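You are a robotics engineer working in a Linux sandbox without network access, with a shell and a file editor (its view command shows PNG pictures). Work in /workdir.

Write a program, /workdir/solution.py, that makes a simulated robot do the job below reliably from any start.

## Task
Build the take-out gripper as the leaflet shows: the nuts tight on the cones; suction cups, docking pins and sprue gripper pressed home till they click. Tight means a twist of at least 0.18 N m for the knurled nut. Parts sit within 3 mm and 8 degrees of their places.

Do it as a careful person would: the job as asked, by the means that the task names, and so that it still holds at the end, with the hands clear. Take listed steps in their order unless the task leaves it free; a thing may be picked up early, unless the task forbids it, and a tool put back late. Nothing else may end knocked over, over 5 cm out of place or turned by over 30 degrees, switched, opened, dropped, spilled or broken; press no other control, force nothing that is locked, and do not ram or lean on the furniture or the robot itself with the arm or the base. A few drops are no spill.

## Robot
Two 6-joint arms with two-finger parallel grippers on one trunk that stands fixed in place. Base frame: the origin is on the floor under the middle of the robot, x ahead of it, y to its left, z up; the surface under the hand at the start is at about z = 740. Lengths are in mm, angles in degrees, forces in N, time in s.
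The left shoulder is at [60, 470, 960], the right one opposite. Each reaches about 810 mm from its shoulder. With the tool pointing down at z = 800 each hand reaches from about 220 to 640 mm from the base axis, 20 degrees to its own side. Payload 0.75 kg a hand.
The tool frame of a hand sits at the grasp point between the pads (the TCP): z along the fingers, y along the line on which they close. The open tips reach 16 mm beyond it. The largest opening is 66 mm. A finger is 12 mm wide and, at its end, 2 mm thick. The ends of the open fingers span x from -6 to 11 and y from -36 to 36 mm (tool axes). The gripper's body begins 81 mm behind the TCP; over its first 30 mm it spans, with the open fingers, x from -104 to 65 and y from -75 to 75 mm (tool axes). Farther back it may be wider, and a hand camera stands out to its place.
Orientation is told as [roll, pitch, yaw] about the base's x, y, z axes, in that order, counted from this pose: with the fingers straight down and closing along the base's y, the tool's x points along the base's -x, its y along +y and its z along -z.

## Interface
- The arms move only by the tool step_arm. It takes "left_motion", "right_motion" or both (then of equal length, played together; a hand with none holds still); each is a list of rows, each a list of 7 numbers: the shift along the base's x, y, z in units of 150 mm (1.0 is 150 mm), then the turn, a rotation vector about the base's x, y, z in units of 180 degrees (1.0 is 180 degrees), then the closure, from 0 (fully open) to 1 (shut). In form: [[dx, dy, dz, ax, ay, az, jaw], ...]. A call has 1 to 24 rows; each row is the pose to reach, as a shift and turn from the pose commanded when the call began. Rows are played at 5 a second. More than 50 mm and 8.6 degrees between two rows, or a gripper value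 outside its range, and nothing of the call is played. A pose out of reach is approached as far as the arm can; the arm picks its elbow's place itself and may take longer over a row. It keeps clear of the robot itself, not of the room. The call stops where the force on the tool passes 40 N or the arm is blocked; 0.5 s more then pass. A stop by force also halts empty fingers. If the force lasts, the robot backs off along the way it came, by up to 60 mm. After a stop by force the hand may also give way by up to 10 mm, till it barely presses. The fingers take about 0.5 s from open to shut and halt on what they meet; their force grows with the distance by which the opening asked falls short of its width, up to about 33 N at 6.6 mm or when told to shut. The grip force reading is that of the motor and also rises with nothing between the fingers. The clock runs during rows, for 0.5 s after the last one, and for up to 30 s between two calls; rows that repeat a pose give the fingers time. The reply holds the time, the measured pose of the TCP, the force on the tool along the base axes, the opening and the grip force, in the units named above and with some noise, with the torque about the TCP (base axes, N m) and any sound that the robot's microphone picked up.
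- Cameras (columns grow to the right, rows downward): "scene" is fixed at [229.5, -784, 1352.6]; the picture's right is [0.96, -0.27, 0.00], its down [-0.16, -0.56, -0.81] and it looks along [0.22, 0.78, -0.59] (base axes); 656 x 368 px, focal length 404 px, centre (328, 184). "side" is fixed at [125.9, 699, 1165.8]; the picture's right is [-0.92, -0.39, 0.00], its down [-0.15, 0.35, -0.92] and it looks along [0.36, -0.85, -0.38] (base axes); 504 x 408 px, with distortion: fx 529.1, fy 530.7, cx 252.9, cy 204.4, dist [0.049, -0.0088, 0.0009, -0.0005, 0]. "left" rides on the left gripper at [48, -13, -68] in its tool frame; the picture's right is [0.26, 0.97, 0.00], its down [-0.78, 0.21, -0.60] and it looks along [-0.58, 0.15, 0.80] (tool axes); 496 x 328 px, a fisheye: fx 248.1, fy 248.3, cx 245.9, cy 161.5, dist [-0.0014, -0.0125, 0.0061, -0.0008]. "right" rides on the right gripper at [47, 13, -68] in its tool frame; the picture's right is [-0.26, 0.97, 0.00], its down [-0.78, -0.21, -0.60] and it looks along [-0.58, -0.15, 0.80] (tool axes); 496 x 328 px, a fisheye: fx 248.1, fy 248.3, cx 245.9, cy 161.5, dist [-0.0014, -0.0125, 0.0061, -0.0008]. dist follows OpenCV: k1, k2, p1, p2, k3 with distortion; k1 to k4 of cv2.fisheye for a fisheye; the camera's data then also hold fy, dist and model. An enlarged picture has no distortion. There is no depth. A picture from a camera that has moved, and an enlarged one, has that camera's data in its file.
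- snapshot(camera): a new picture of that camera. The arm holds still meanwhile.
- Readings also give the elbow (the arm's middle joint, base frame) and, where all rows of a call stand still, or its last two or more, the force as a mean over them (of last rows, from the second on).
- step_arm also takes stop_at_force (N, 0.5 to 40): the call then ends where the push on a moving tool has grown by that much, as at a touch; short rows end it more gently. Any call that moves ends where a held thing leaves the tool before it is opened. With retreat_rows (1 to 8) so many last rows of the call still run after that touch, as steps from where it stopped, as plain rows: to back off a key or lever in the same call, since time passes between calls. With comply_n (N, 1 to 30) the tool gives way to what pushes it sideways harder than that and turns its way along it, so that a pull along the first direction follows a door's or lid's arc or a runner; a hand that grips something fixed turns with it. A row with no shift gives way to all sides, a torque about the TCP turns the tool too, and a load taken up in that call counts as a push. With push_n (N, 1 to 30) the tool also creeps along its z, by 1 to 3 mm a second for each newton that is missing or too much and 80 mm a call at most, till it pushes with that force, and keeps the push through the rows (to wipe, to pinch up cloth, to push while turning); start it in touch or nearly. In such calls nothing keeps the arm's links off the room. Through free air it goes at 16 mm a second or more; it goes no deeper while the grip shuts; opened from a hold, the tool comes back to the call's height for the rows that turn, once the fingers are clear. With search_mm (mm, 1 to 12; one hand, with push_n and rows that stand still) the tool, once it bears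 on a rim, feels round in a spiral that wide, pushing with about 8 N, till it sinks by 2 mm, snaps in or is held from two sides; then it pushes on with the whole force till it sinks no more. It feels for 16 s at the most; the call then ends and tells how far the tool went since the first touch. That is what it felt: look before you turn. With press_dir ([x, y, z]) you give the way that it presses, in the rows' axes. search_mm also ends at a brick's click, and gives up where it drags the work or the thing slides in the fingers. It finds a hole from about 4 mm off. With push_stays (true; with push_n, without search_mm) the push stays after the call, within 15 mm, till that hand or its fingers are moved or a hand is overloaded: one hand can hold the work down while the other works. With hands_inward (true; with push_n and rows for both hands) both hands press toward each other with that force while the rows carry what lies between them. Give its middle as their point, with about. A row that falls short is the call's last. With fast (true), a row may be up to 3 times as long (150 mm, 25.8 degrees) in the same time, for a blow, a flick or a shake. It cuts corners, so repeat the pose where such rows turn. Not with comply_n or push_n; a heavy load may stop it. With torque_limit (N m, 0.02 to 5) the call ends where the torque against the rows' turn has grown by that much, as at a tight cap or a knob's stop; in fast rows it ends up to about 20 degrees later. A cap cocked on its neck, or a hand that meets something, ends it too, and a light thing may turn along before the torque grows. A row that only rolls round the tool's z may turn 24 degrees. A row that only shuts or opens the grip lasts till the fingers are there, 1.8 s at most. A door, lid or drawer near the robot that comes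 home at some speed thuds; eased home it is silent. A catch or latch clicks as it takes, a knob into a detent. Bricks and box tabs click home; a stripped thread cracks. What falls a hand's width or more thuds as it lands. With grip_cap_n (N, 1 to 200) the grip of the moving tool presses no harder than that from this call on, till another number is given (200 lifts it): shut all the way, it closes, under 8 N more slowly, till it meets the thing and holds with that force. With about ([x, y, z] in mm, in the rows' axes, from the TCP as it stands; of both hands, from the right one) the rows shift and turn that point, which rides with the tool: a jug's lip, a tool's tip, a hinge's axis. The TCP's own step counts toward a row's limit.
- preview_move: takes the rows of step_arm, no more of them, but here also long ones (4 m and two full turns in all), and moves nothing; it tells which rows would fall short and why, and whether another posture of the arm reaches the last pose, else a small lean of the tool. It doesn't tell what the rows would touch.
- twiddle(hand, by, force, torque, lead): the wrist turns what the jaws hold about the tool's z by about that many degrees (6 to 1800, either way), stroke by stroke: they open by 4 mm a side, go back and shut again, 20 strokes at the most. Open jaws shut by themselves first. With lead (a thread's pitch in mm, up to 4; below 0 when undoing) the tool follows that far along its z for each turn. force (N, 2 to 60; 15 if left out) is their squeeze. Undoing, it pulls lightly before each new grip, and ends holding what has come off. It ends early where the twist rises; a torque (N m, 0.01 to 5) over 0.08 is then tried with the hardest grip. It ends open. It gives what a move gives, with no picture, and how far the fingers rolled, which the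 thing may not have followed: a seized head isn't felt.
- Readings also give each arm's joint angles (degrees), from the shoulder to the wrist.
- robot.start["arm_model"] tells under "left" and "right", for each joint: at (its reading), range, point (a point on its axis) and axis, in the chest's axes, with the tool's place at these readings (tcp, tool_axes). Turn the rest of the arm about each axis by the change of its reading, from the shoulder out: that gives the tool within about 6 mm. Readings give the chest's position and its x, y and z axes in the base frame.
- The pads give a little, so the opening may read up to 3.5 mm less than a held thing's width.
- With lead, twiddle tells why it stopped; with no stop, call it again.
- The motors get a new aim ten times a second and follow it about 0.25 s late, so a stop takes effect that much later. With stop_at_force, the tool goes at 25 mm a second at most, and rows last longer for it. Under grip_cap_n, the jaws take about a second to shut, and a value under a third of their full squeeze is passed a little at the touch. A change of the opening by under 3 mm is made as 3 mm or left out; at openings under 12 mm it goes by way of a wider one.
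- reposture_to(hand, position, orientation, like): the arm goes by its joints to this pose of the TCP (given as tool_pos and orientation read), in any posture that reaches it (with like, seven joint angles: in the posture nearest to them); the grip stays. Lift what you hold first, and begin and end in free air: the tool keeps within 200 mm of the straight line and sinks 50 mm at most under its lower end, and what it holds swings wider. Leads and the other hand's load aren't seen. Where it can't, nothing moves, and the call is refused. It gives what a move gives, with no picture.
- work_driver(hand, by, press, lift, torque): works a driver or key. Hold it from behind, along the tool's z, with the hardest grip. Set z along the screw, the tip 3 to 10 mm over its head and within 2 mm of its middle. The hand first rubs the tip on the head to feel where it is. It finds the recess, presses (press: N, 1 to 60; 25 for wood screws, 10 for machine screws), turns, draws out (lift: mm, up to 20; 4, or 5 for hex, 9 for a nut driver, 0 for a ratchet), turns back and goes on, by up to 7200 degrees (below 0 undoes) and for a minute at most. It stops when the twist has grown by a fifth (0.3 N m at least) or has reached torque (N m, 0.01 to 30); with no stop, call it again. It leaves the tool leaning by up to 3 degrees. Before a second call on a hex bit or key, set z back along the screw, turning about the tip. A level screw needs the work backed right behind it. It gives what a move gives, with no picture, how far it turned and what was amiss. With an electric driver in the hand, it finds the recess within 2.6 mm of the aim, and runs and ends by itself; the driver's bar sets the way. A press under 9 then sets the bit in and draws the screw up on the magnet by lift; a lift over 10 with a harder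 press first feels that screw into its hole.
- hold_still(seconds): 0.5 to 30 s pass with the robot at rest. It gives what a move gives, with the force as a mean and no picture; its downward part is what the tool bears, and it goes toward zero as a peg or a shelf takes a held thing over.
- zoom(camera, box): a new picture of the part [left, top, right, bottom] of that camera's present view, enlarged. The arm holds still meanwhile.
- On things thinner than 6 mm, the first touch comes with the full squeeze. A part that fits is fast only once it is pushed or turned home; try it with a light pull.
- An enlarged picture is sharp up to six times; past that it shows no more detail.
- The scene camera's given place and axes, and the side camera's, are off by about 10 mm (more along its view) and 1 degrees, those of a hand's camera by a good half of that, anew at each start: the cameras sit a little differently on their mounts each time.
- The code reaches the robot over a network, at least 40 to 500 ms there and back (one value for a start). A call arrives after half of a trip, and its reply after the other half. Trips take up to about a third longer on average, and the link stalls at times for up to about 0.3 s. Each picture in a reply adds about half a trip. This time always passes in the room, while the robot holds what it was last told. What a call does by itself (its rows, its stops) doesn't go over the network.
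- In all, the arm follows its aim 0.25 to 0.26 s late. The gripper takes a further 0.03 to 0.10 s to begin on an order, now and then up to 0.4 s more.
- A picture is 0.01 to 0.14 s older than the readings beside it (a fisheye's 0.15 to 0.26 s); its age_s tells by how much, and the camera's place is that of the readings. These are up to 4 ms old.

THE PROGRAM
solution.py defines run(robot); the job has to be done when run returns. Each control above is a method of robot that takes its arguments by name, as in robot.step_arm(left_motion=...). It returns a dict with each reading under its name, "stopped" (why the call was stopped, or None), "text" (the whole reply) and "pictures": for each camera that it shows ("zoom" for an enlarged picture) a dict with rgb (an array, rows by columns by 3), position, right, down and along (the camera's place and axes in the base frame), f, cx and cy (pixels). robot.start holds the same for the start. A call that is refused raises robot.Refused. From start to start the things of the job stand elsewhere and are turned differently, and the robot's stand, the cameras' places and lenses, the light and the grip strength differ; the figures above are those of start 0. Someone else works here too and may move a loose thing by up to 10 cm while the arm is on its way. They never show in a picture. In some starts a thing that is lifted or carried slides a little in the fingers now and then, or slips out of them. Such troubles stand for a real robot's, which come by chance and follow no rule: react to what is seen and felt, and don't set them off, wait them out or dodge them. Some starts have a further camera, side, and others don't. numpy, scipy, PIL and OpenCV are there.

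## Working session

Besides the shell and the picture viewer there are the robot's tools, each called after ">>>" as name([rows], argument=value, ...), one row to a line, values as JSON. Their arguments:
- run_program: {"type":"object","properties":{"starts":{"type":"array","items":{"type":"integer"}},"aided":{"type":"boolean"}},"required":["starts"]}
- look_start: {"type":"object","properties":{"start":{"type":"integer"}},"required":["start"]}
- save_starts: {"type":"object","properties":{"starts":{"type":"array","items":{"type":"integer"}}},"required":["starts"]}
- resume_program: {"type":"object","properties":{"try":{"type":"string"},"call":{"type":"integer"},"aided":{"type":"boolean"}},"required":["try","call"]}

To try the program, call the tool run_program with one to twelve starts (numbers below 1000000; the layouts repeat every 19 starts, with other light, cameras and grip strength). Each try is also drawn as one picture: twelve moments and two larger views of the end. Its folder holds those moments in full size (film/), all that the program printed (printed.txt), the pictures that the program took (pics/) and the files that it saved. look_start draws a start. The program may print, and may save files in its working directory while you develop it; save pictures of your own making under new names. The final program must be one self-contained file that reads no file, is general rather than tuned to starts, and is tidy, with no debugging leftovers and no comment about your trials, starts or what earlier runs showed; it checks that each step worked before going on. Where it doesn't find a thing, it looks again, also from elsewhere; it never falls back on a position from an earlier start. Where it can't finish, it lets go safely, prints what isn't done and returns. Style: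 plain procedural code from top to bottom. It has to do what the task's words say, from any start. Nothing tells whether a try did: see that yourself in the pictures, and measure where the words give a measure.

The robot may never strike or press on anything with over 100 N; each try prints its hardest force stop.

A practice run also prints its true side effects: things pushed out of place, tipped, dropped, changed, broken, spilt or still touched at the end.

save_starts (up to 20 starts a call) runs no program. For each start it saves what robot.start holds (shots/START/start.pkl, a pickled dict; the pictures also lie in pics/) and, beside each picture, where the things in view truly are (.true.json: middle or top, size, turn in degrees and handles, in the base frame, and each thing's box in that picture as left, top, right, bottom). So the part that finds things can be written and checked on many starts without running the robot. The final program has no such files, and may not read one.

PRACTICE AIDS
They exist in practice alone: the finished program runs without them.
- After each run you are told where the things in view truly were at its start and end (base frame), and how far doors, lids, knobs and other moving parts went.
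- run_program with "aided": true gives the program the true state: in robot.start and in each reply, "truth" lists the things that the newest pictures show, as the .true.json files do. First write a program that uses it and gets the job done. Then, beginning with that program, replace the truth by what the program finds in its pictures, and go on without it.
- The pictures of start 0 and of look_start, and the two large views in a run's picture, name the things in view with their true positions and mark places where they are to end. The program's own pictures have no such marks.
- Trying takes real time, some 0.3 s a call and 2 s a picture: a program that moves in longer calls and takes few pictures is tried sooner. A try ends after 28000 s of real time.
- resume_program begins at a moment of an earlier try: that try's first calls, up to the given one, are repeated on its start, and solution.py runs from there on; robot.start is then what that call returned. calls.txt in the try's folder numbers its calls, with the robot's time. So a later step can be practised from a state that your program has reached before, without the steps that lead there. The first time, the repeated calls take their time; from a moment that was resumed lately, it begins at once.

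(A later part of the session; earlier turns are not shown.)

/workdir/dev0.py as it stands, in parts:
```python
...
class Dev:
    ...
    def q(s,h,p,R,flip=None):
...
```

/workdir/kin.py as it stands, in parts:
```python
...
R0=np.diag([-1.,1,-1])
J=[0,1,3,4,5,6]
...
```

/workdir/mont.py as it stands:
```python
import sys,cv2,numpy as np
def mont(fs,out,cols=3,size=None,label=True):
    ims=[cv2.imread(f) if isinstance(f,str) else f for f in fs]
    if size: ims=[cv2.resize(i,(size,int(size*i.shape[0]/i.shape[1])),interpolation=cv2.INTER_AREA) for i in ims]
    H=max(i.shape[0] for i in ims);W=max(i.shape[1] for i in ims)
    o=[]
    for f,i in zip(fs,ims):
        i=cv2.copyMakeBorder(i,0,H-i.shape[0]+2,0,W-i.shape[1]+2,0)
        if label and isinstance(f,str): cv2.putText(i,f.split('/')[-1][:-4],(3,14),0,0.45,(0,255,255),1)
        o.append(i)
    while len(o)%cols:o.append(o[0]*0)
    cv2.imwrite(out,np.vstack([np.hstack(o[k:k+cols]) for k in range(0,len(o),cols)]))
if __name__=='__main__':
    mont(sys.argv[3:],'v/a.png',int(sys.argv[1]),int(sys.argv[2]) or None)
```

View /workdir/v/a.png

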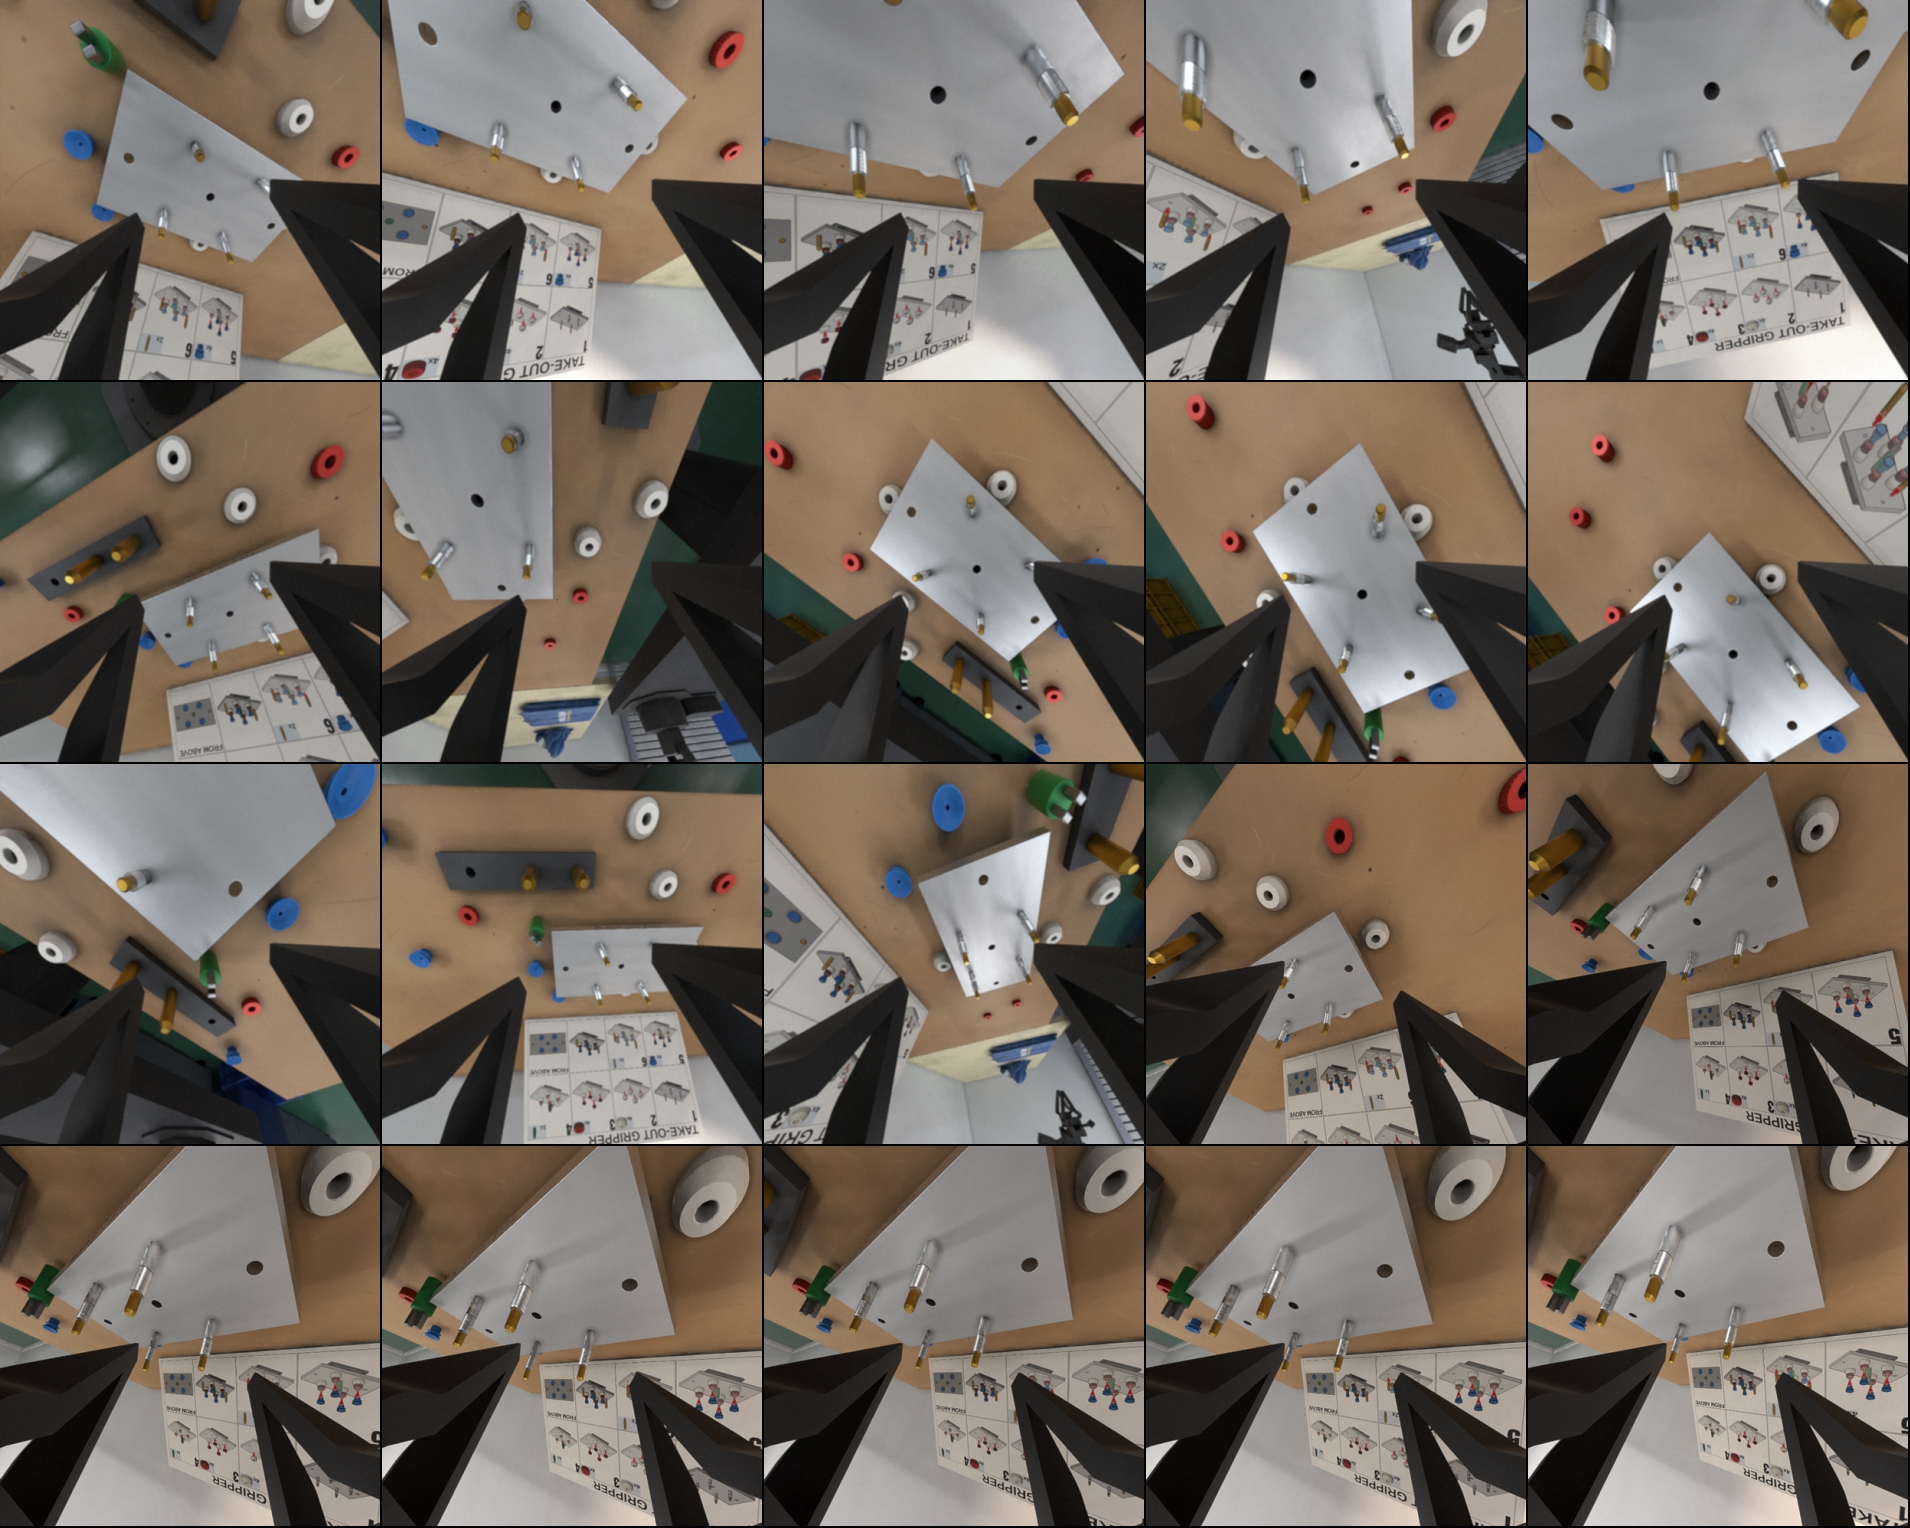

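```bash
cd /workdir; cat > p0.py <<'E'
import numpy as np, cv2
from scipy.spatial.transform import Rotation
from scipy.optimize import least_squares
rad=np.radians;deg=np.degrees
UP=np.array([0,0,1.])
def rot(v): return cv2.Rodrigues(np.asarray(v,float))[0]
def rotvec(R): return Rotation.from_matrix(R).as_rotvec()
def unit(v): return v/np.maximum(np.linalg.norm(v,axis=-1,keepdims=True),1e-9)
def rz(a): c,s=np.cos(a),np.sin(a); return np.array([[c,-s,0],[s,c,0],[0,0,1.]])
def ry(a): c,s=np.cos(a),np.sin(a); return np.array([[c,0,s],[0,1.,0],[-s,0,c]])
SH={'left':np.array([60,470,960.]),'right':np.array([60,-470,960.])}
A,B,L,BEND=305.94,300.,199.7,np.arctan2(60,300)
def fk(h,q,full=False):
    R1=rz(q[0]);R2=R1@ry(q[1]+BEND);R3=R1@ry(q[1]+q[2]);R4=R3@rz(q[3]);R5=R4@ry(q[4]);R=R5@rz(q[5])
    E=SH[h]+A*R2[:,2];W=E+B*R3[:,2];p=W+L*R[:,2]
    if not full:return p,R
    ax=np.array([UP,R1[:,1],R1[:,1],R3[:,2],R4[:,1],R[:,2]]);pt=np.array([SH[h],SH[h],E,W,W,W])
    return p,R,ax,pt
def jac(h,q):
    p,R,ax,pt=fk(h,q,True);return np.vstack([np.cross(ax,p-pt).T,ax.T])
def ik(h,p,R):
    W=p-L*R[:,2]-SH[h];r=np.hypot(W[0],W[1]);d=min(np.hypot(r,W[2]),A+B-1e-3);az=np.arctan2(W[1],W[0]);e=np.arctan2(r,W[2])
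    f1=e-np.arccos((A*A+d*d-B*B)/(2*A*d));f2=e+np.arccos((B*B+d*d-A*A)/(2*B*d))
    M=(rz(az)@ry(f2)).T@R
    return np.array([az,f1-BEND,f2-f1+BEND,np.arctan2(M[1,2],M[0,2]),np.arccos(np.clip(M[2,2],-1,1)),np.arctan2(M[2,1],-M[2,0])])
def rpose(r,h): return np.array(r[h+'_tool_pos'],float),Rotation.from_euler('xyz',r[h+'_orientation'],degrees=True).as_matrix()@np.diag([-1.,1,-1])
def camR(p):
    U,_,V=np.linalg.svd(np.column_stack([p['right'],p['down'],p['along']]));return U@V
def project(c,X):
    d=(X-c['p'])@c['R'];z=np.maximum(d[...,2:],1.)
    return d[...,:2]/z*c['f']+c['c'],d[...,2]
def table_colour(rgb):
    x=rgb[::4,::4].reshape(-1,3).astype(float)+1
    u,v=np.log(x[:,0]/x[:,1]),np.log(x[:,1]/x[:,2])
    m=(u>.12)&(u<.55)&(v>.12)&(v<.55)&(x[:,0]>50)
    return np.median(x[m],0) if m.sum()>150 else np.array([160,120,88.])
def make_cam(p):
    rgb=p['rgb'].astype(np.float32);t=table_colour(p['rgb']);s=cv2.GaussianBlur(rgb,(0,0),.8)+6
    u=np.log(s[...,0]/s[...,1])-np.log(t[0]/t[1]);v=np.log(s[...,1]/s[...,2])-np.log(t[1]/t[2])
    lum=s.mean(2)/t.mean()
    F={'plate':np.clip(-(u+v)/.55,0,1)*np.clip((lum-.35)/.4,0,1)*np.clip((u+v+1.15)/.25,0,1),'gold':np.clip((v+.15)/.6,0,1)*np.clip((.35-u)/.2,0,1)*np.clip((u+.4)/.15,0,1)}
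    return dict(p=np.array(p['position'],float),R=camR(p),f=p['f'],c=np.array([p['cx'],p['cy']])-.5,rgb=rgb,F={k:x.astype(np.float32) for k,x in F.items()},lum=lum,u=u,v=v)
def sample(im,uv): return cv2.remap(im,uv[...,0].astype(np.float32),uv[...,1].astype(np.float32),cv2.INTER_LINEAR,borderMode=cv2.BORDER_REPLICATE)
def find_edges(c,uv,n,kind,reach):
    t=np.arange(-reach-4,reach+4.01,.5);P=uv[:,None]+n[:,None]*t[None,:,None]
    F=np.zeros(P.shape[:2],np.float32)
    for k in set(kind):F[kind==k]=sample(c['F'][k],P[kind==k])
    g=(F[:,2:-14]+F[:,4:-12]+F[:,6:-10]-F[:,10:-6]-F[:,12:-4]-F[:,14:-2])/3;tt=t[8:-8]
    i=np.argmax(g*(1-.4*(tt/reach)**2),1);N=np.arange(len(uv));d=tt[i];s=g[N,i]
    t2=np.arange(-3,3.01,.5);C=sample(c['rgb'],uv[:,None]+n[:,None]*(d[:,None]+t2)[...,None])
    e=unit(C[:,:3].mean(1)-C[:,-3:].mean(1));w=np.maximum(-np.einsum('ntc,nc->nt',np.diff(C,axis=1),e),0)**2+1e-6
    return d+(w*(t2[1:]-.25)).sum(1)/w.sum(1),s
def circle(o,r,n,R=np.eye(3)):
    a=np.arange(n)*2*np.pi/n;out=np.outer(np.cos(a),R[:,0])+np.outer(np.sin(a),R[:,1])
    return o+r*out,np.cross(R[:,2],out),out
def frustum_outline(eye,o,R,z0,r0,z1,r1,n=24):
    ax=R[:,2];X=[];T=[];O=[];k=(r0-r1)/(z1-z0)
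    for z,r,sg in((z0,r0,-1),(z1,r1,1)):
        x,t,out=circle(o+z*ax,r,n,R);side=((eye-x)*(out+k*ax)).sum(1)>0;cap=((eye-x)@ax*sg)>0
        m=side!=cap;X.append(x[m]);T.append(t[m]);O.append(np.where(cap[m,None],out[m],sg*ax))
    e=(eye-o-z0*ax)@R;rho=np.hypot(e[0],e[1]);cs=(r0-k*e[2])/max(rho,1e-6)
    if abs(cs)<.97:
        for sg in(1,-1):
            a=np.arctan2(e[1],e[0])+sg*np.arccos(cs);out=R@[np.cos(a),np.sin(a),0]
            m=max(1,int((z1-z0)/1.5));s=(np.arange(m)+.5)/m
            a0,a1=o+z0*ax+r0*out,o+z1*ax+r1*out
            X.append(a0+np.outer(s,a1-a0));T.append(np.tile(unit(a1-a0),(m,1)));O.append(np.tile(out,(m,1)))
    return np.vstack(X),np.vstack(T),np.vstack(O)
GEO=dict(a=67.5,b=120,sx=42,sy=44,hy=100,hr=5,H=56,h0=42,tr=3.5)
def plate_edges(eye,g=GEO):
    E=[]
    K=np.array([[1,1,0],[-1,1,0],[-1,-1,0],[1,-1,0]])*[g['a'],g['b'],0]
    for i in range(4):
        a,b=K[i],K[(i+1)%4];m=int(np.linalg.norm(b-a)/4);s=(np.arange(m)+.5)/m;t=unit(b-a)
        E.append((a+np.outer(s,b-a),np.tile(t,(m,1)),np.tile(np.cross(t,UP),(m,1)),'plate'))
    for y in(-g['hy'],0,g['hy']):
        x,t,o=circle(np.array([0,y,0.]),g['hr'],16);E.append((x,t,-o,'plate'))
    for i in(1,-1):
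        for j in(1,-1):
            o=np.array([i*g['sx'],j*g['sy'],0.])
            x,t,ou=frustum_outline(eye,o,np.eye(3),g['h0'],g['tr'],g['H']-2,g['tr']);m=(x[:,2]>g['h0']+1)&(x[:,2]<g['H']-2.1);E.append((x[m],t[m],ou[m],'gold'))
            x,t,ou=frustum_outline(eye,o,np.eye(3),g['H']-2,g['tr'],g['H'],g['tr']-1.2,16);m=((eye-x)*(x-o)*[1,1,0]).sum(1)<0;E.append((x[m],t[m],ou[m],'gold'))
    return np.vstack([e[0] for e in E]),np.vstack([e[1] for e in E]),np.vstack([e[2] for e in E]),np.concatenate([[e[3]]*len(e[0]) for e in E])
def measure(c,X,T,O,kind,reach):
    uv,z=project(c,X);t=unit(project(c,X+.1*T)[0]-uv);n=t[:,::-1]*[1,-1]
    n*=np.sign(((project(c,X+.1*O)[0]-uv)*n).sum(1))[:,None]
    H,W=c['lum'].shape
    ok=(z>20)&(uv>3).all(1)&(uv<[W-4,H-4]).all(1)
    ok[ok]=c['free'][uv[ok,1].astype(int),uv[ok,0].astype(int)]
    if ok.sum()<5:return None
    d,s=find_edges(c,uv[ok],n[ok],kind[ok],reach)
    return ok,uv[ok],n[ok],d,s,z[ok]
def point_jac(c,X,uv,n,z,o):
    m=np.column_stack([n,-((uv-c['c'])*n).sum(1)/c['f']])*(c['f']/z)[:,None]@c['R'].T
    return np.column_stack([m,np.cross(X-o,m)])
def fit_plate(c,P,reaches=(20,14,9,6,4,3,2),sig=(15,rad(6))):
    c=dict(c);x=np.zeros(6);p0,R0=c['p'],c['R'];W0=np.diag([sig[0]**-2]*3+[sig[1]**-2]*3)
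    for reach in reaches:
        X,T,O,kind=plate_edges(c['p']-P);X=X+P
        m=measure(c,X,T,O,kind,reach)
        if m is None:return None
        ok,uv,n,d,s,z=m;J=-point_jac(c,X[ok],uv,n,z,c['p']);w0=np.clip((s-.08)/.2,0,1);dx=np.zeros(6);sd=max(.6,reach/4)
        for k in range(8):
            r=d-J@dx;w=w0/(1+(r/(sd*(3 if k<2 else 1)))**2)**2/sd**2
            H=J.T@(J*w[:,None]);dx=np.linalg.solve(H+W0,J.T@(w*d)-W0@x)
        x+=dx;c['p']=p0+x[:3];c['R']=rot(x[3:])@R0
    r=d-J@dx;inl=(abs(r)<1.2)&(s>.15)
    c.update(H=H,inl=inl,uv=uv,n=n,r=r,ok=ok,d=d,x=x)
    return c
def coarse_plate(c,P,span=70):
    gx,gy=np.meshgrid(np.arange(-100-span,101+span,2.5),np.arange(-150-span,151+span,2.5),indexing='ij')
    uv,z=project(c,P+np.stack([gx,gy,0*gx],-1));H,W=c['lum'].shape
    val=(z>20)&(uv>0).all(-1)&(uv<[W-1,H-1]).all(-1)
    G=((sample(c['F']['plate'],uv)*2-1)*val*sample(c['free'].astype(np.float32),uv)).astype(np.float32)
    tx,ty=np.meshgrid(np.arange(-100,101,2.5),np.arange(-150,151,2.5),indexing='ij');out=[]
    for yaw in rad([-8,-4,0,4,8]):
        for sc in(.9,1,1.1):
            a,b=(tx*np.cos(yaw)+ty*np.sin(yaw))/sc,(ty*np.cos(yaw)-tx*np.sin(yaw))/sc
            d=np.maximum(abs(a)-67.5,abs(b)-120);Tm=np.where(d<0,np.where(d>-18,1,.3),np.where(d<18,-1,0)).astype(np.float32)/sc**2
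            S=cv2.matchTemplate(G,Tm,cv2.TM_CCORR);i,j=np.unravel_index(S.argmax(),S.shape);out.append((S[i,j],i*2.5-span,j*2.5-span,yaw,sc))
    res=[]
    for s,dx,dy,yaw,sc in sorted(out,reverse=True)[:4]:
        k=dict(c);k['p']=P+rz(-yaw)@(c['p']-P-[dx,dy,0])/sc;k['R']=rz(-yaw)@c['R']
        k=fit_plate(k,P,sig=(30,rad(6)))
        if k:res.append(k)
    return max(res,key=lambda k:k['inl'].sum())
def draw(c,k=1):
    im=cv2.resize(c['rgb'][...,::-1].astype(np.uint8),None,fx=k,fy=k,interpolation=cv2.INTER_CUBIC)
    for uv,i in zip(c['uv'],c['inl']):cv2.circle(im,tuple(((uv+.5)*k-.5).round().astype(int)),1,(0,255,0) if i else(0,0,255),-1)
    return im
E
cat > /tmp/a.py <<'E'
import pickle,sys,time
sys.path.insert(0,'/workdir')
from p0 import *
from mont import mont
np.set_printoptions(precision=2,suppress=True,linewidth=220)
P=np.array([455,-60,790.])
for run in ('005_start0','005_start19'):
    Lg=pickle.load(open(f'runs/{run}/log.pkl','rb'))
    ims=[];OUT=[]
    for e in Lg:
        if e['tag']!='pic':continue
        c=make_cam(e['pic']);c['free']=cv2.erode((cv2.morphologyEx((c['lum']<.45).astype(np.uint8),cv2.MORPH_OPEN,np.ones((15,15)))==0).astype(np.uint8),np.ones((7,7)))>0
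        t=time.time();k=coarse_plate(c,P);h=e['h']
        p,R=rpose(e['r'],h);q=ik(h,p,R)
        print(h,deg(q).round(1),'dp',k['p']-c['p'],'dR',deg(rotvec(k['R']@c['R'].T)),k['inl'].sum(),len(k['inl']),'rms %.2f'%k['r'][k['inl']].std(),'%.2f'%(time.time()-t))
        ims.append(draw(k));OUT.append((h,e,c,k))
    mont(ims[::2],'v/a.png',6,330)
    pickle.dump([(h,{a:b for a,b in e.items()},{a:c[a] for a in 'pR'},{a:k[a] for a in('p','R','H','inl')}) for h,e,c,k in OUT],open(f'/tmp/{run}.pkl','wb'))
E
python3 /tmp/a.py
```

```text
right [44.8 35.9 61.7  1.  83.1 -1.1] dp [-8.71 -7.18  0.03] dR [ 2.04  1.02 -3.4 ] 254 281 rms 0.32 0.43
right [44.8 36.  58.7 -0.6 84.4  0.6] dp [-9.13 -7.08 -0.53] dR [ 2.14  0.94 -3.3 ] 261 299 rms 0.29 0.42
right [44.8 36.5 61.   1.9 84.  -1.6] dp [-8.8  -7.2   0.01] dR [ 2.02  0.91 -3.41] 255 281 rms 0.32 0.41
right [45.1 36.2 61.9  0.1 84.  -0.6] dp [-9.29 -7.54 -0.4 ] dR [ 2.04  0.83 -3.39] 244 270 rms 0.30 0.40
right [44.4 36.1 59.1 -0.2 83.8 -0.4] dp [-8.19 -6.71 -0.17] dR [ 1.99  1.07 -3.35] 261 299 rms 0.30 0.38
right [45.7 31.4 68.1  1.4 62.3 -0.7] dp [-7.88 -6.19 -1.96] dR [ 2.44  1.5  -3.59] 245 298 rms 0.34 0.40
right [45.8 27.8 90.9  2.1 27.6 -2. ] dp [-5.32 -6.26 -3.26] dR [ 2.61  1.86 -4.23] 204 240 rms 0.37 0.40
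right [44.7 27.5 89.5  2.4 27.1 -1.7] dp [-4.99 -5.86 -2.91] dR [ 2.6   1.98 -4.19] 171 192 rms 0.38 0.39
right [46.6 26.7 92.2  1.  27.7 -2.1] dp [-5.48 -6.27 -3.61] dR [ 2.62  1.8  -4.22] 215 246 rms 0.37 0.42
right [45.9 27.6 92.3  1.5 27.1 -1.5] dp [-5.21 -6.32 -3.4 ] dR [ 2.64  1.75 -4.28] 218 247 rms 0.38 0.40
right [46.2 27.6 91.   3.6 27.3 -2.8] dp [-5.54 -6.44 -3.64] dR [ 2.58  1.83 -4.23] 204 237 rms 0.37 0.41
right [ 38.   31.3  83.2  35.1  45.4 -63.8] dp [-2.26 -9.12 -2.7 ] dR [ 2.05  1.9  -4.37] 184 234 rms 0.31 0.39
right [ 53.6  31.4  83.9 -33.9  43.1  62.5] dp [-7.2  -1.84 -4.35] dR [ 2.79  1.97 -3.8 ] 212 246 rms 0.37 0.37
right [54.6 31.5 67.  -0.4 82.9 60.4] dp [-7.43  2.07  2.6 ] dR [ 1.52  1.96 -3.55] 234 262 rms 0.33 0.39
right [ 48.4  32.6  67.9  10.1  77.1 -65.3] dp [ -0.8  -10.72  -2.56] dR [ 1.98  1.18 -3.74] 191 225 rms 0.31 0.37
right [ 45.3  32.5  66.4   3.1  64.3 167.9] dp [9.29 0.6  4.2 ] dR [ 3.03  2.3  -3.26] 253 294 rms 0.36 0.36
right [ 40.9  32.2  78.7  20.9  48.6 134.1] dp [9.26 1.55 7.68] dR [ 2.63  2.44 -3.75] 226 265 rms 0.35 0.38
right [ 41.4  39.2  66.5  17.8  45.4 146.8] dp [11.34 -0.69  7.51] dR [ 3.04  2.84 -3.3 ] 220 257 rms 0.33 0.35
right [ 41.4  29.3  80.2  -1.3  72.7 160.6] dp [5.09 2.25 0.52] dR [ 2.7   0.69 -3.83] 115 131 rms 0.28 0.30
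right [51.1  5.9 95.3 -5.4 70.8 34.4] dp [-9.21 -0.55  0.83] dR [ 1.91  1.89 -3.59] 255 289 rms 0.32 0.41
right [ 24.2  28.3  73.2  20.   73.6 -72. ] dp [ -3.54 -10.39  -1.71] dR [ 2.22  0.63 -3.87] 258 300 rms 0.27 0.39
left [-49.1  33.2  67.1  -1.1  72.9   0.8] dp [-2.52 11.33 -1.32] dR [-0.47  2.71  2.32] 213 242 rms 0.24 0.35
left [-49.8  33.4  64.9  -1.5  72.9   0.1] dp [-2.4  11.04 -1.84] dR [-0.42  2.71  2.23] 224 259 rms 0.23 0.39
left [-49.4  34.   68.5  -0.9  71.9   0.9] dp [-2.4  11.36 -0.81] dR [-0.39  2.69  2.47] 205 232 rms 0.29 0.40
left [-49.5  34.   67.6   0.1  73.3   1.1] dp [-2.45 11.56 -1.29] dR [-0.42  2.67  2.43] 203 227 rms 0.24 0.35
left [-48.7  33.9  67.7  -0.8  73.2   1.6] dp [-2.06 11.38 -0.33] dR [-0.41  2.82  2.43] 190 222 rms 0.26 0.41
left [-49.8  29.5  73.2  -1.4  51.    1.2] dp [-1.62 10.71 -5.63] dR [-0.72  2.92  2.42] 293 331 rms 0.33 0.43
left [-49.9  28.5  93.4  -4.6  16.8   4.7] dp [ 0.94 10.36 -7.94] dR [-0.7   3.07  3.04] 277 320 rms 0.34 0.42
left [-50.   28.5  94.6  -4.4  16.8   4.8] dp [ 1.32 10.56 -7.13] dR [-0.58  3.12  3.1 ] 283 326 rms 0.34 0.43
left [-50.7  28.3  92.7  -4.9  17.7   5.2] dp [ 1.23 10.23 -8.24] dR [-0.7   3.06  2.98] 275 317 rms 0.35 0.40
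left [-49.   28.3  94.7  -5.6  16.    6.6] dp [ 1.01 10.25 -7.4 ] dR [-0.7   3.1   3.09] 277 320 rms 0.38 0.43
left [-49.6  28.3  93.1  -2.3  16.7   4.5] dp [ 1.16 10.91 -8.46] dR [-0.69  3.06  3.11] 267 312 rms 0.42 0.43
left [-40.6  32.7  84.4 -47.9  42.   75.5] dp [ 2.59  9.06 -4.64] dR [-1.74  3.43  1.79] 240 307 rms 0.38 0.43
left [-59.2  33.   85.   47.9  39.  -75.5] dp [ 2.75  1.73 -8.51] dR [-3.19  1.26  1.82] 173 203 rms 0.33 0.41
left [-61.5  33.   64.8   7.3  79.7 -63.3] dp [-3.08  3.91 -1.21] dR [0.9  2.65 2.58] 209 224 rms 0.35 0.40
left [-50.1  34.8  65.5 -18.   74.8  70.3] dp [ 5.18 13.02 -4.12] dR [-0.51  3.22  1.84] 205 222 rms 0.29 0.41
left [ -49.    31.5   71.6   -5.5   52.5 -166.1] dp [12.    1.62 -1.94] dR [-0.43  3.89  2.03] 290 327 rms 0.29 0.42
left [ -43.6   31.5   81.2  -31.5   41.3 -124.5] dp [10.47 -1.41  3.39] dR [-0.55  3.95  1.58] 274 312 rms 0.27 0.42
left [ -44.3   39.3   70.2  -27.7   35.7 -137.6] dp [12.48  0.91  2.42] dR [-0.73  4.1   1.51] 267 301 rms 0.30 0.40
left [ -45.    26.8   84.8   -1.9   63.2 -158.5] dp [14.19 -0.97 -4.49] dR [0.1  5.06 2.6 ] 63 66 rms 0.27 0.35
left [-58.7   5.4  97.4  10.7  63.2 -38. ] dp [-3.57  4.43  0.13] dR [0.63 2.99 3.11] 200 227 rms 0.36 0.39
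left [-26.5  28.   76.2 -28.6  70.3  78.5] dp [ 2.54  9.89 -3.81] dR [-2.07  3.06  1.68] 252 330 rms 0.30 0.41
right [44.4 35.7 62.4  1.  82.7 -0.9] dp [ 4.21 -3.37 -2.89] dR [ 2.81  0.94 -3.16] 246 276 rms 0.28 0.44
right [44.6 35.8 59.9 -0.4 83.8  0.4] dp [ 4.57 -3.61 -2.71] dR [ 2.81  1.05 -3.02] 251 282 rms 0.28 0.42
right [44.6 36.  62.   2.1 83.5 -1.7] dp [ 4.38 -3.37 -2.37] dR [ 2.82  0.94 -3.21] 248 284 rms 0.27 0.44
right [45.1 35.8 62.5  0.2 84.  -1. ] dp [ 4.36 -3.35 -2.77] dR [ 2.81  0.98 -3.18] 243 273 rms 0.26 0.41
right [44.6 35.7 60.1 -0.3 83.4 -0.3] dp [ 4.01 -3.74 -3.08] dR [ 2.79  1.04 -3.02] 246 284 rms 0.25 0.42
right [45.9 30.9 68.9  0.8 61.8 -0.5] dp [ 5.61 -3.04 -1.03] dR [ 3.27  1.49 -3.05] 232 288 rms 0.34 0.42
right [45.8 27.8 91.3  2.2 27.5 -2.4] dp [ 6.7  -3.41  0.8 ] dR [ 3.28  1.62 -3.71] 182 213 rms 0.35 0.43
right [44.6 27.5 89.7  3.2 27.1 -2.6] dp [ 6.69 -4.17 -0.22] dR [ 3.2   1.76 -3.65] 155 179 rms 0.38 0.40
right [46.5 26.7 92.8  1.5 27.3 -2.6] dp [ 6.8  -3.42  0.53] dR [ 3.32  1.66 -3.72] 203 237 rms 0.38 0.43
right [45.8 27.5 92.9  2.4 26.6 -2.4] dp [ 6.81 -3.94  0.63] dR [ 3.25  1.55 -3.74] 200 238 rms 0.35 0.39
right [46.  27.6 91.3  4.5 27.  -3.9] dp [ 6.79 -3.79  0.19] dR [ 3.24  1.69 -3.69] 181 206 rms 0.35 0.34
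right [ 38.   31.1  83.5  34.8  45.9 -63.5] dp [6.86 1.13 1.62] dR [ 2.78  2.1  -3.86] 173 210 rms 0.32 0.37
right [ 53.7  31.1  84.3 -33.9  43.3  62.6] dp [ 4.09 -7.27 -0.19] dR [ 3.24  1.36 -3.21] 199 237 rms 0.43 0.42
right [54.6 31.1 68.5 -0.3 82.  60.4] dp [ 1.73 -5.68 -0.64] dR [ 1.84  1.23 -3.29] 229 270 rms 0.36 0.41
right [ 48.5  32.3  68.4  10.1  76.5 -65.8] dp [ 1.76  4.58 -2.89] dR [ 2.41  1.93 -3.37] 175 211 rms 0.26 0.40
right [ 45.4  32.   67.8   3.   63.2 167.9] dp [-5.02 -1.24 -1.78] dR [ 1.98  2.1  -3.16] 243 280 rms 0.28 0.39
right [ 40.9  31.6  79.8  20.9  47.8 134.3] dp [-2.36 -3.6  -0.04] dR [ 1.79  2.17 -3.72] 223 269 rms 0.27 0.41
right [ 41.4  38.9  67.2  17.8  45.  146.8] dp [-1.55 -3.09 -0.8 ] dR [ 2.04  2.52 -3.35] 243 276 rms 0.27 0.41
right [ 41.2  29.3  80.3  -1.   72.6 160.2] dp [-7.52 -2.78 -1.43] dR [ 1.94  1.02 -3.61] 110 121 rms 0.28 0.39
right [51.1  5.7 95.8 -5.2 70.7 34.1] dp [ 3.82 -4.63 -1.45] dR [ 2.76  1.34 -3.15] 226 262 rms 0.28 0.44
right [ 24.3  27.7  74.   19.9  73.3 -71.8] dp [ 4.17  3.12 -0.63] dR [ 2.9   1.19 -3.41] 262 325 rms 0.30 0.43
left [-49.2  32.7  67.6  -1.2  72.6   0.9] dp [-4.35  5.86  3.81] dR [-0.61  3.56  3.4 ] 194 237 rms 0.25 0.43
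left [-49.8  33.3  65.   -1.7  73.1   0.1] dp [-4.22  6.15  3.41] dR [-0.59  3.63  3.28] 217 251 rms 0.24 0.42
left [-49.5  34.1  68.5  -0.8  72.1   0.8] dp [-4.37  5.93  3.47] dR [-0.57  3.44  3.6 ] 198 225 rms 0.32 0.40
left [-49.5  34.1  67.4  -0.4  73.5   1.3] dp [-4.5   6.21  3.27] dR [-0.58  3.43  3.53] 197 227 rms 0.30 0.40
left [-48.6  34.2  66.7  -0.9  74.7   1.7] dp [-3.69  5.73  4.25] dR [-0.54  3.56  3.56] 183 213 rms 0.29 0.40
left [-49.9  29.5  72.8  -1.8  51.5   1.5] dp [-4.86  6.84 -0.18] dR [-1.09  3.94  3.19] 288 331 rms 0.27 0.48
left [-50.   28.4  93.2  -4.4  17.2   4.6] dp [-2.88  7.59 -2.61] dR [-1.24  4.18  3.51] 275 319 rms 0.34 0.46
left [-50.   28.3  94.4  -4.5  17.1   4.8] dp [-2.17  7.63 -1.71] dR [-1.08  4.28  3.61] 288 325 rms 0.35 0.46
left [-50.4  27.8  92.8  -6.   18.3   6.4] dp [-2.74  7.55 -2.61] dR [-1.25  4.18  3.42] 275 319 rms 0.30 0.43
left [-49.1  27.6  95.   -6.2  16.1   7.3] dp [-2.66  7.49 -1.5 ] dR [-1.12  4.42  3.56] 278 321 rms 0.38 0.43
left [-49.5  27.7  93.1  -3.7  17.2   6. ] dp [-2.85  7.78 -2.92] dR [-1.25  4.2   3.52] 271 313 rms 0.34 0.42
left [-40.4  32.8  84.1 -47.6  42.4  75.2] dp [-1.46  9.04  1.48] dR [-1.4   4.71  2.18] 253 308 rms 0.34 0.42
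left [-59.3  33.   85.4  48.1  38.8 -75.8] dp [ 1.17 -2.66 -3.25] dR [-4.32  1.96  2.22] 190 212 rms 0.37 0.38
left [-61.6  29.9  79.1  60.1  26.1 -91. ] dp [-2.68 -3.36 -0.96] dR [-3.72  2.57  1.34] 84 99 rms 0.17 0.38
left [-55.6  28.2  81.    6.5  12.5 -27.8] dp [-5.79 -0.53  7.7 ] dR [-3.44  1.58  3.06] 69 74 rms 0.17 0.36
left [-65.5  59.4  16.3  43.3  81.8 -86.3] dp [ 2.67 -6.61 -0.98] dR [-4.2   0.67  0.13] 101 126 rms 0.29 0.39
left [ -62.1   37.9   68.9   49.6   36.8 -100.6] dp [ 0.53 -5.4   1.17] dR [-3.94  2.01  1.72] 111 140 rms 0.21 0.38
left [ -61.9   55.6   36.    46.8   51.  -100.3] dp [ -6.5  -19.69  11.81] dR [-0.01  0.58  3.26] 53 94 rms 0.35 0.32
left [-63.8  34.6  69.7  42.1  70.8 -86.8] dp [ 2.26 -5.08 -4.49] dR [-4.34  0.99  1.65] 158 177 rms 0.40 0.37
left [-57.6   7.8 104.1  18.7  19.5  -4.4] dp [ 1.08  2.29 -2.54] dR [-4.16  2.72  2.46] 240 262 rms 0.28 0.38
left [-57.6   7.8 104.3  19.9  19.2  -5.5] dp [ 1.41  2.69 -2.78] dR [-4.1   2.64  2.39] 238 261 rms 0.29 0.38
```

View /workdir/v/a.png

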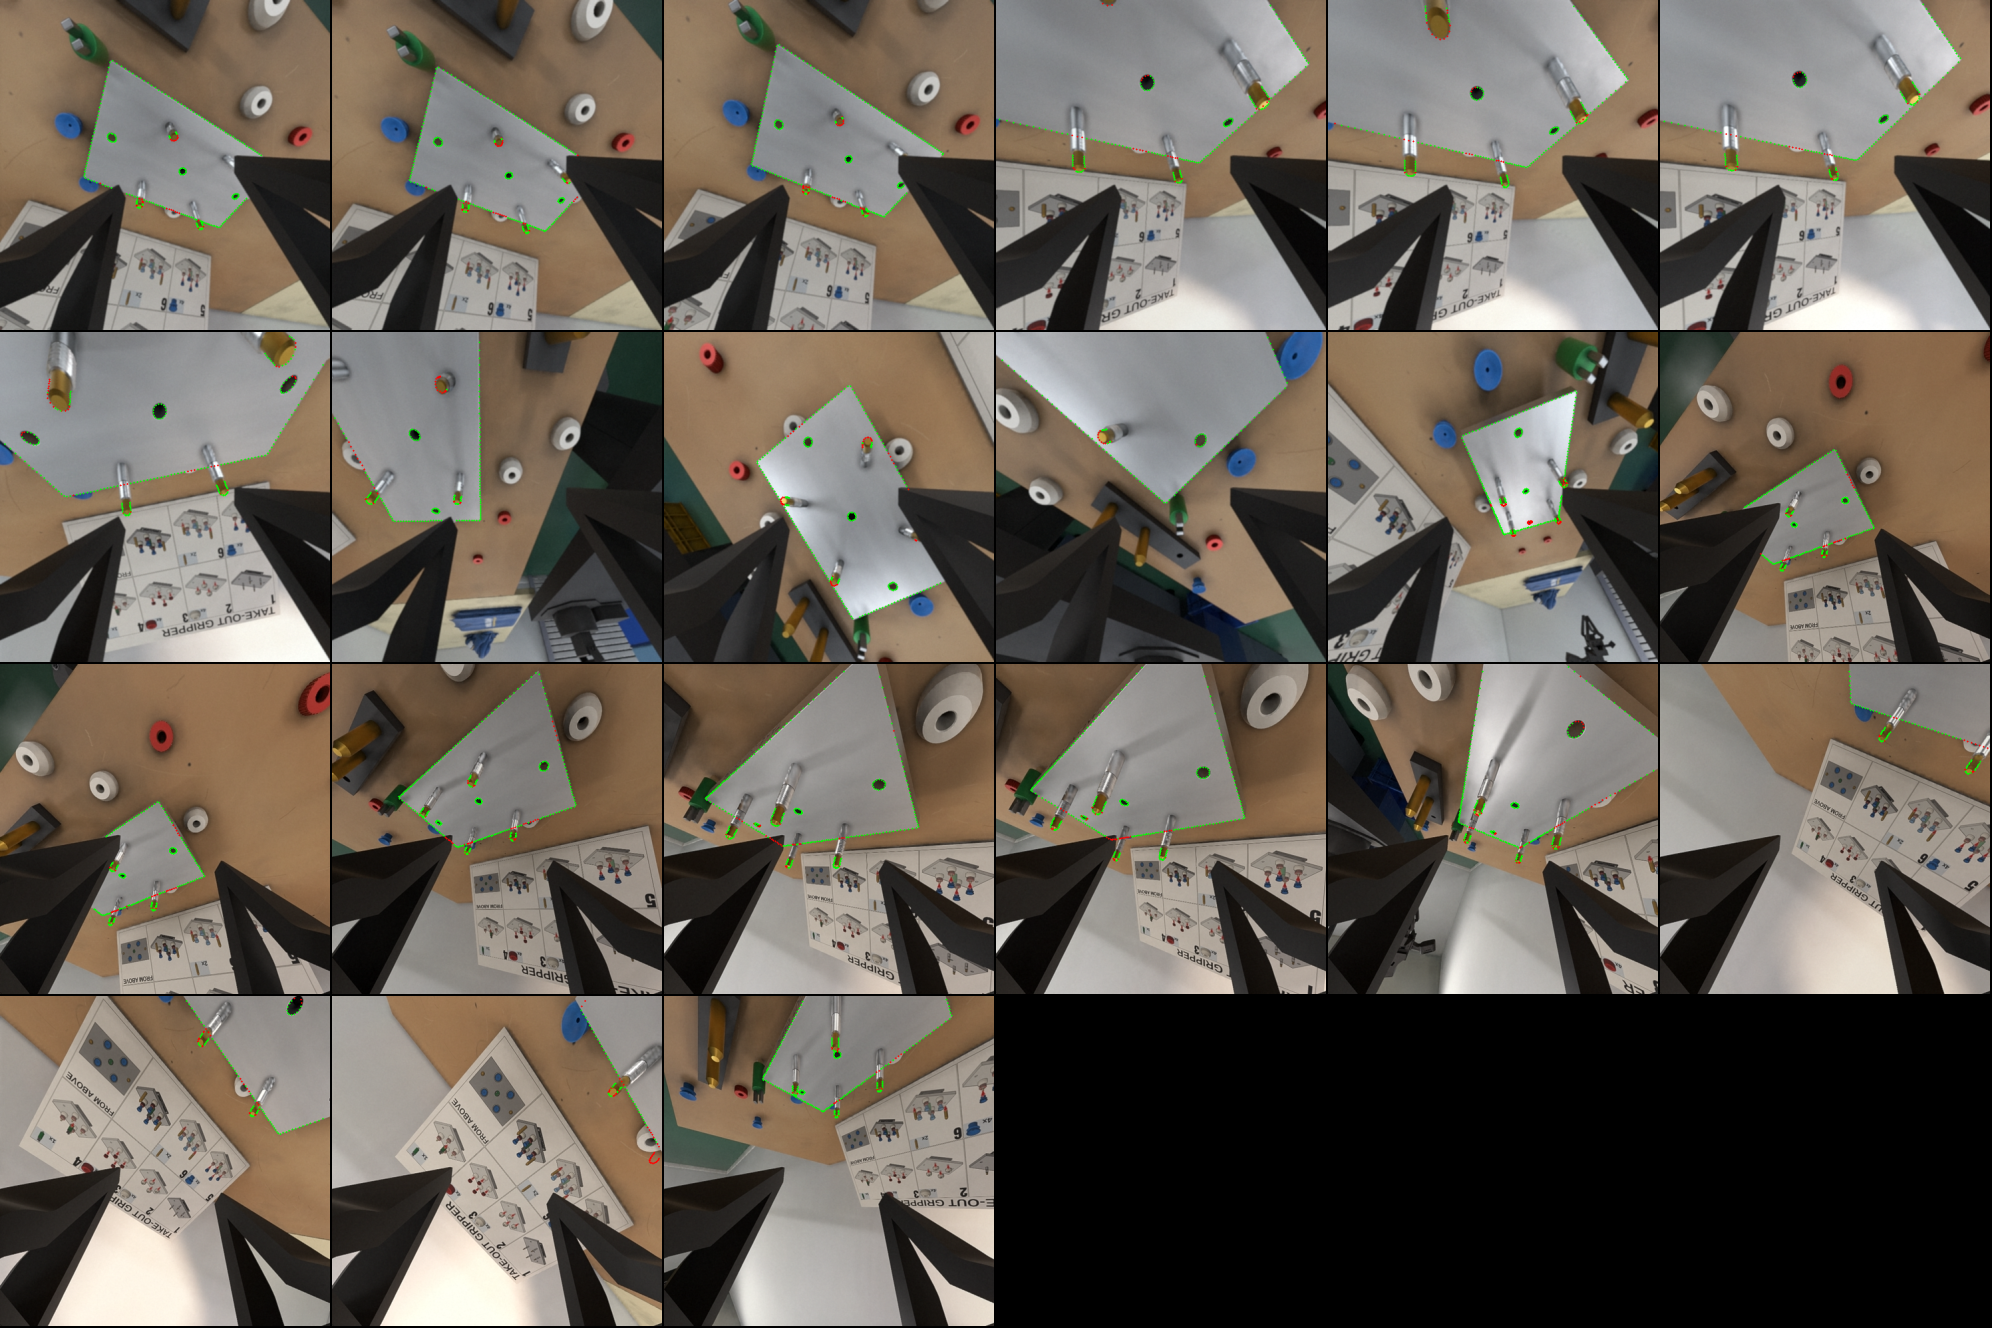

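```bash
cd /workdir; cat > /tmp/a.py <<'E'
import pickle,sys,time
sys.path.insert(0,'/workdir')
import p0
from p0 import *
np.set_printoptions(precision=2,suppress=True,linewidth=220)
P=np.array([455,-60,790.])
C=[]
for run in ('005_start0','005_start19'):
    for h,e,c0,k in pickle.load(open(f'/tmp/{run}.pkl','rb')):
        if k['inl'].sum()<150:continue
        c=make_cam(e['pic']);c['free']=cv2.erode((cv2.morphologyEx((c['lum']<.45).astype(np.uint8),cv2.MORPH_OPEN,np.ones((15,15)))==0).astype(np.uint8),np.ones((7,7)))>0
        c['p'],c['R']=k['p'],k['R'];C.append(c)
keys=['a','sx','sy','hy','hr','H','tr']
for it in range(8):
    HH=np.zeros((len(keys),)*2);bb=np.zeros(len(keys));tot=0
    for i,c in enumerate(C):
        c=C[i]=fit_plate(c,P,(4,3,2));eye=c['p']-P
        X,T,O,kind=plate_edges(eye);ok,uv,n,d,s,z=measure(c,X+P,T,O,kind,3)
        Jp=point_jac(c,X[ok]+P,uv,n,z,c['p']);G=[]
        Xo=X[ok];gold=kind[ok]=='gold';hole=(~gold)&(abs(Xo[:,0])<8)&(abs(Xo[:,1])<110);edge=~gold&~hole
        sx=np.sign(Xo[:,0]);sy=np.sign(Xo[:,1]);Z=0*sx
        cen=np.column_stack([sx*GEO['sx'],sy*GEO['sy'],Xo[:,2]])
        D=dict(a=np.column_stack([sx*(abs(O[ok][:,0])>.5)*edge,Z,Z]),sx=np.column_stack([sx*gold,Z,Z]),sy=np.column_stack([Z,sy*gold,Z]),hy=np.column_stack([Z,sy*hole*(abs(Xo[:,1])>50),Z]),hr=-O[ok]*hole[:,None],H=np.column_stack([Z,Z,gold*1.]),tr=unit(Xo-cen)*gold[:,None])
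        G=np.column_stack([(Jp[:,:3]*D[k]).sum(1) for k in keys])
        w=np.clip((s-.08)/.2,0,1)/(1+(d/1.)**2)**2;J=np.column_stack([Jp,G]);H=J.T@(J*w[:,None]);b=J.T@(w*d)
        K=np.linalg.solve(H[:6,:6],H[:6,6:]);HH+=H[6:,6:]-H[6:,:6]@K;bb+=b[6:]-K.T@b[:6];tot+=c['inl'].sum()
    dx=np.linalg.solve(HH,bb)
    for k,v in zip(keys,dx):GEO[k]+=v
    print({k:round(float(v),2) for k,v in GEO.items()},tot)
E
python3 /tmp/a.py
```

```text
{'a': 67.44, 'b': 120.0, 'sx': 41.97, 'sy': 43.68, 'hy': 99.93, 'hr': 5.17, 'H': 56.11, 'h0': 42.0, 'tr': 3.43} 17469
{'a': 67.43, 'b': 120.0, 'sx': 41.97, 'sy': 43.58, 'hy': 99.95, 'hr': 5.22, 'H': 56.19, 'h0': 42.0, 'tr': 3.41} 17640
{'a': 67.43, 'b': 120.0, 'sx': 41.97, 'sy': 43.55, 'hy': 99.96, 'hr': 5.24, 'H': 56.23, 'h0': 42.0, 'tr': 3.41} 17649
{'a': 67.43, 'b': 120.0, 'sx': 41.97, 'sy': 43.54, 'hy': 99.97, 'hr': 5.25, 'H': 56.24, 'h0': 42.0, 'tr': 3.41} 17656
{'a': 67.43, 'b': 120.0, 'sx': 41.97, 'sy': 43.53, 'hy': 99.98, 'hr': 5.25, 'H': 56.24, 'h0': 42.0, 'tr': 3.4} 17648
{'a': 67.43, 'b': 120.0, 'sx': 41.97, 'sy': 43.53, 'hy': 99.98, 'hr': 5.25, 'H': 56.25, 'h0': 42.0, 'tr': 3.4} 17647
{'a': 67.44, 'b': 120.0, 'sx': 41.97, 'sy': 43.53, 'hy': 99.98, 'hr': 5.26, 'H': 56.24, 'h0': 42.0, 'tr': 3.4} 17645
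{'a': 67.44, 'b': 120.0, 'sx': 41.97, 'sy': 43.53, 'hy': 99.98, 'hr': 5.26, 'H': 56.25, 'h0': 42.0, 'tr': 3.4} 17644
```

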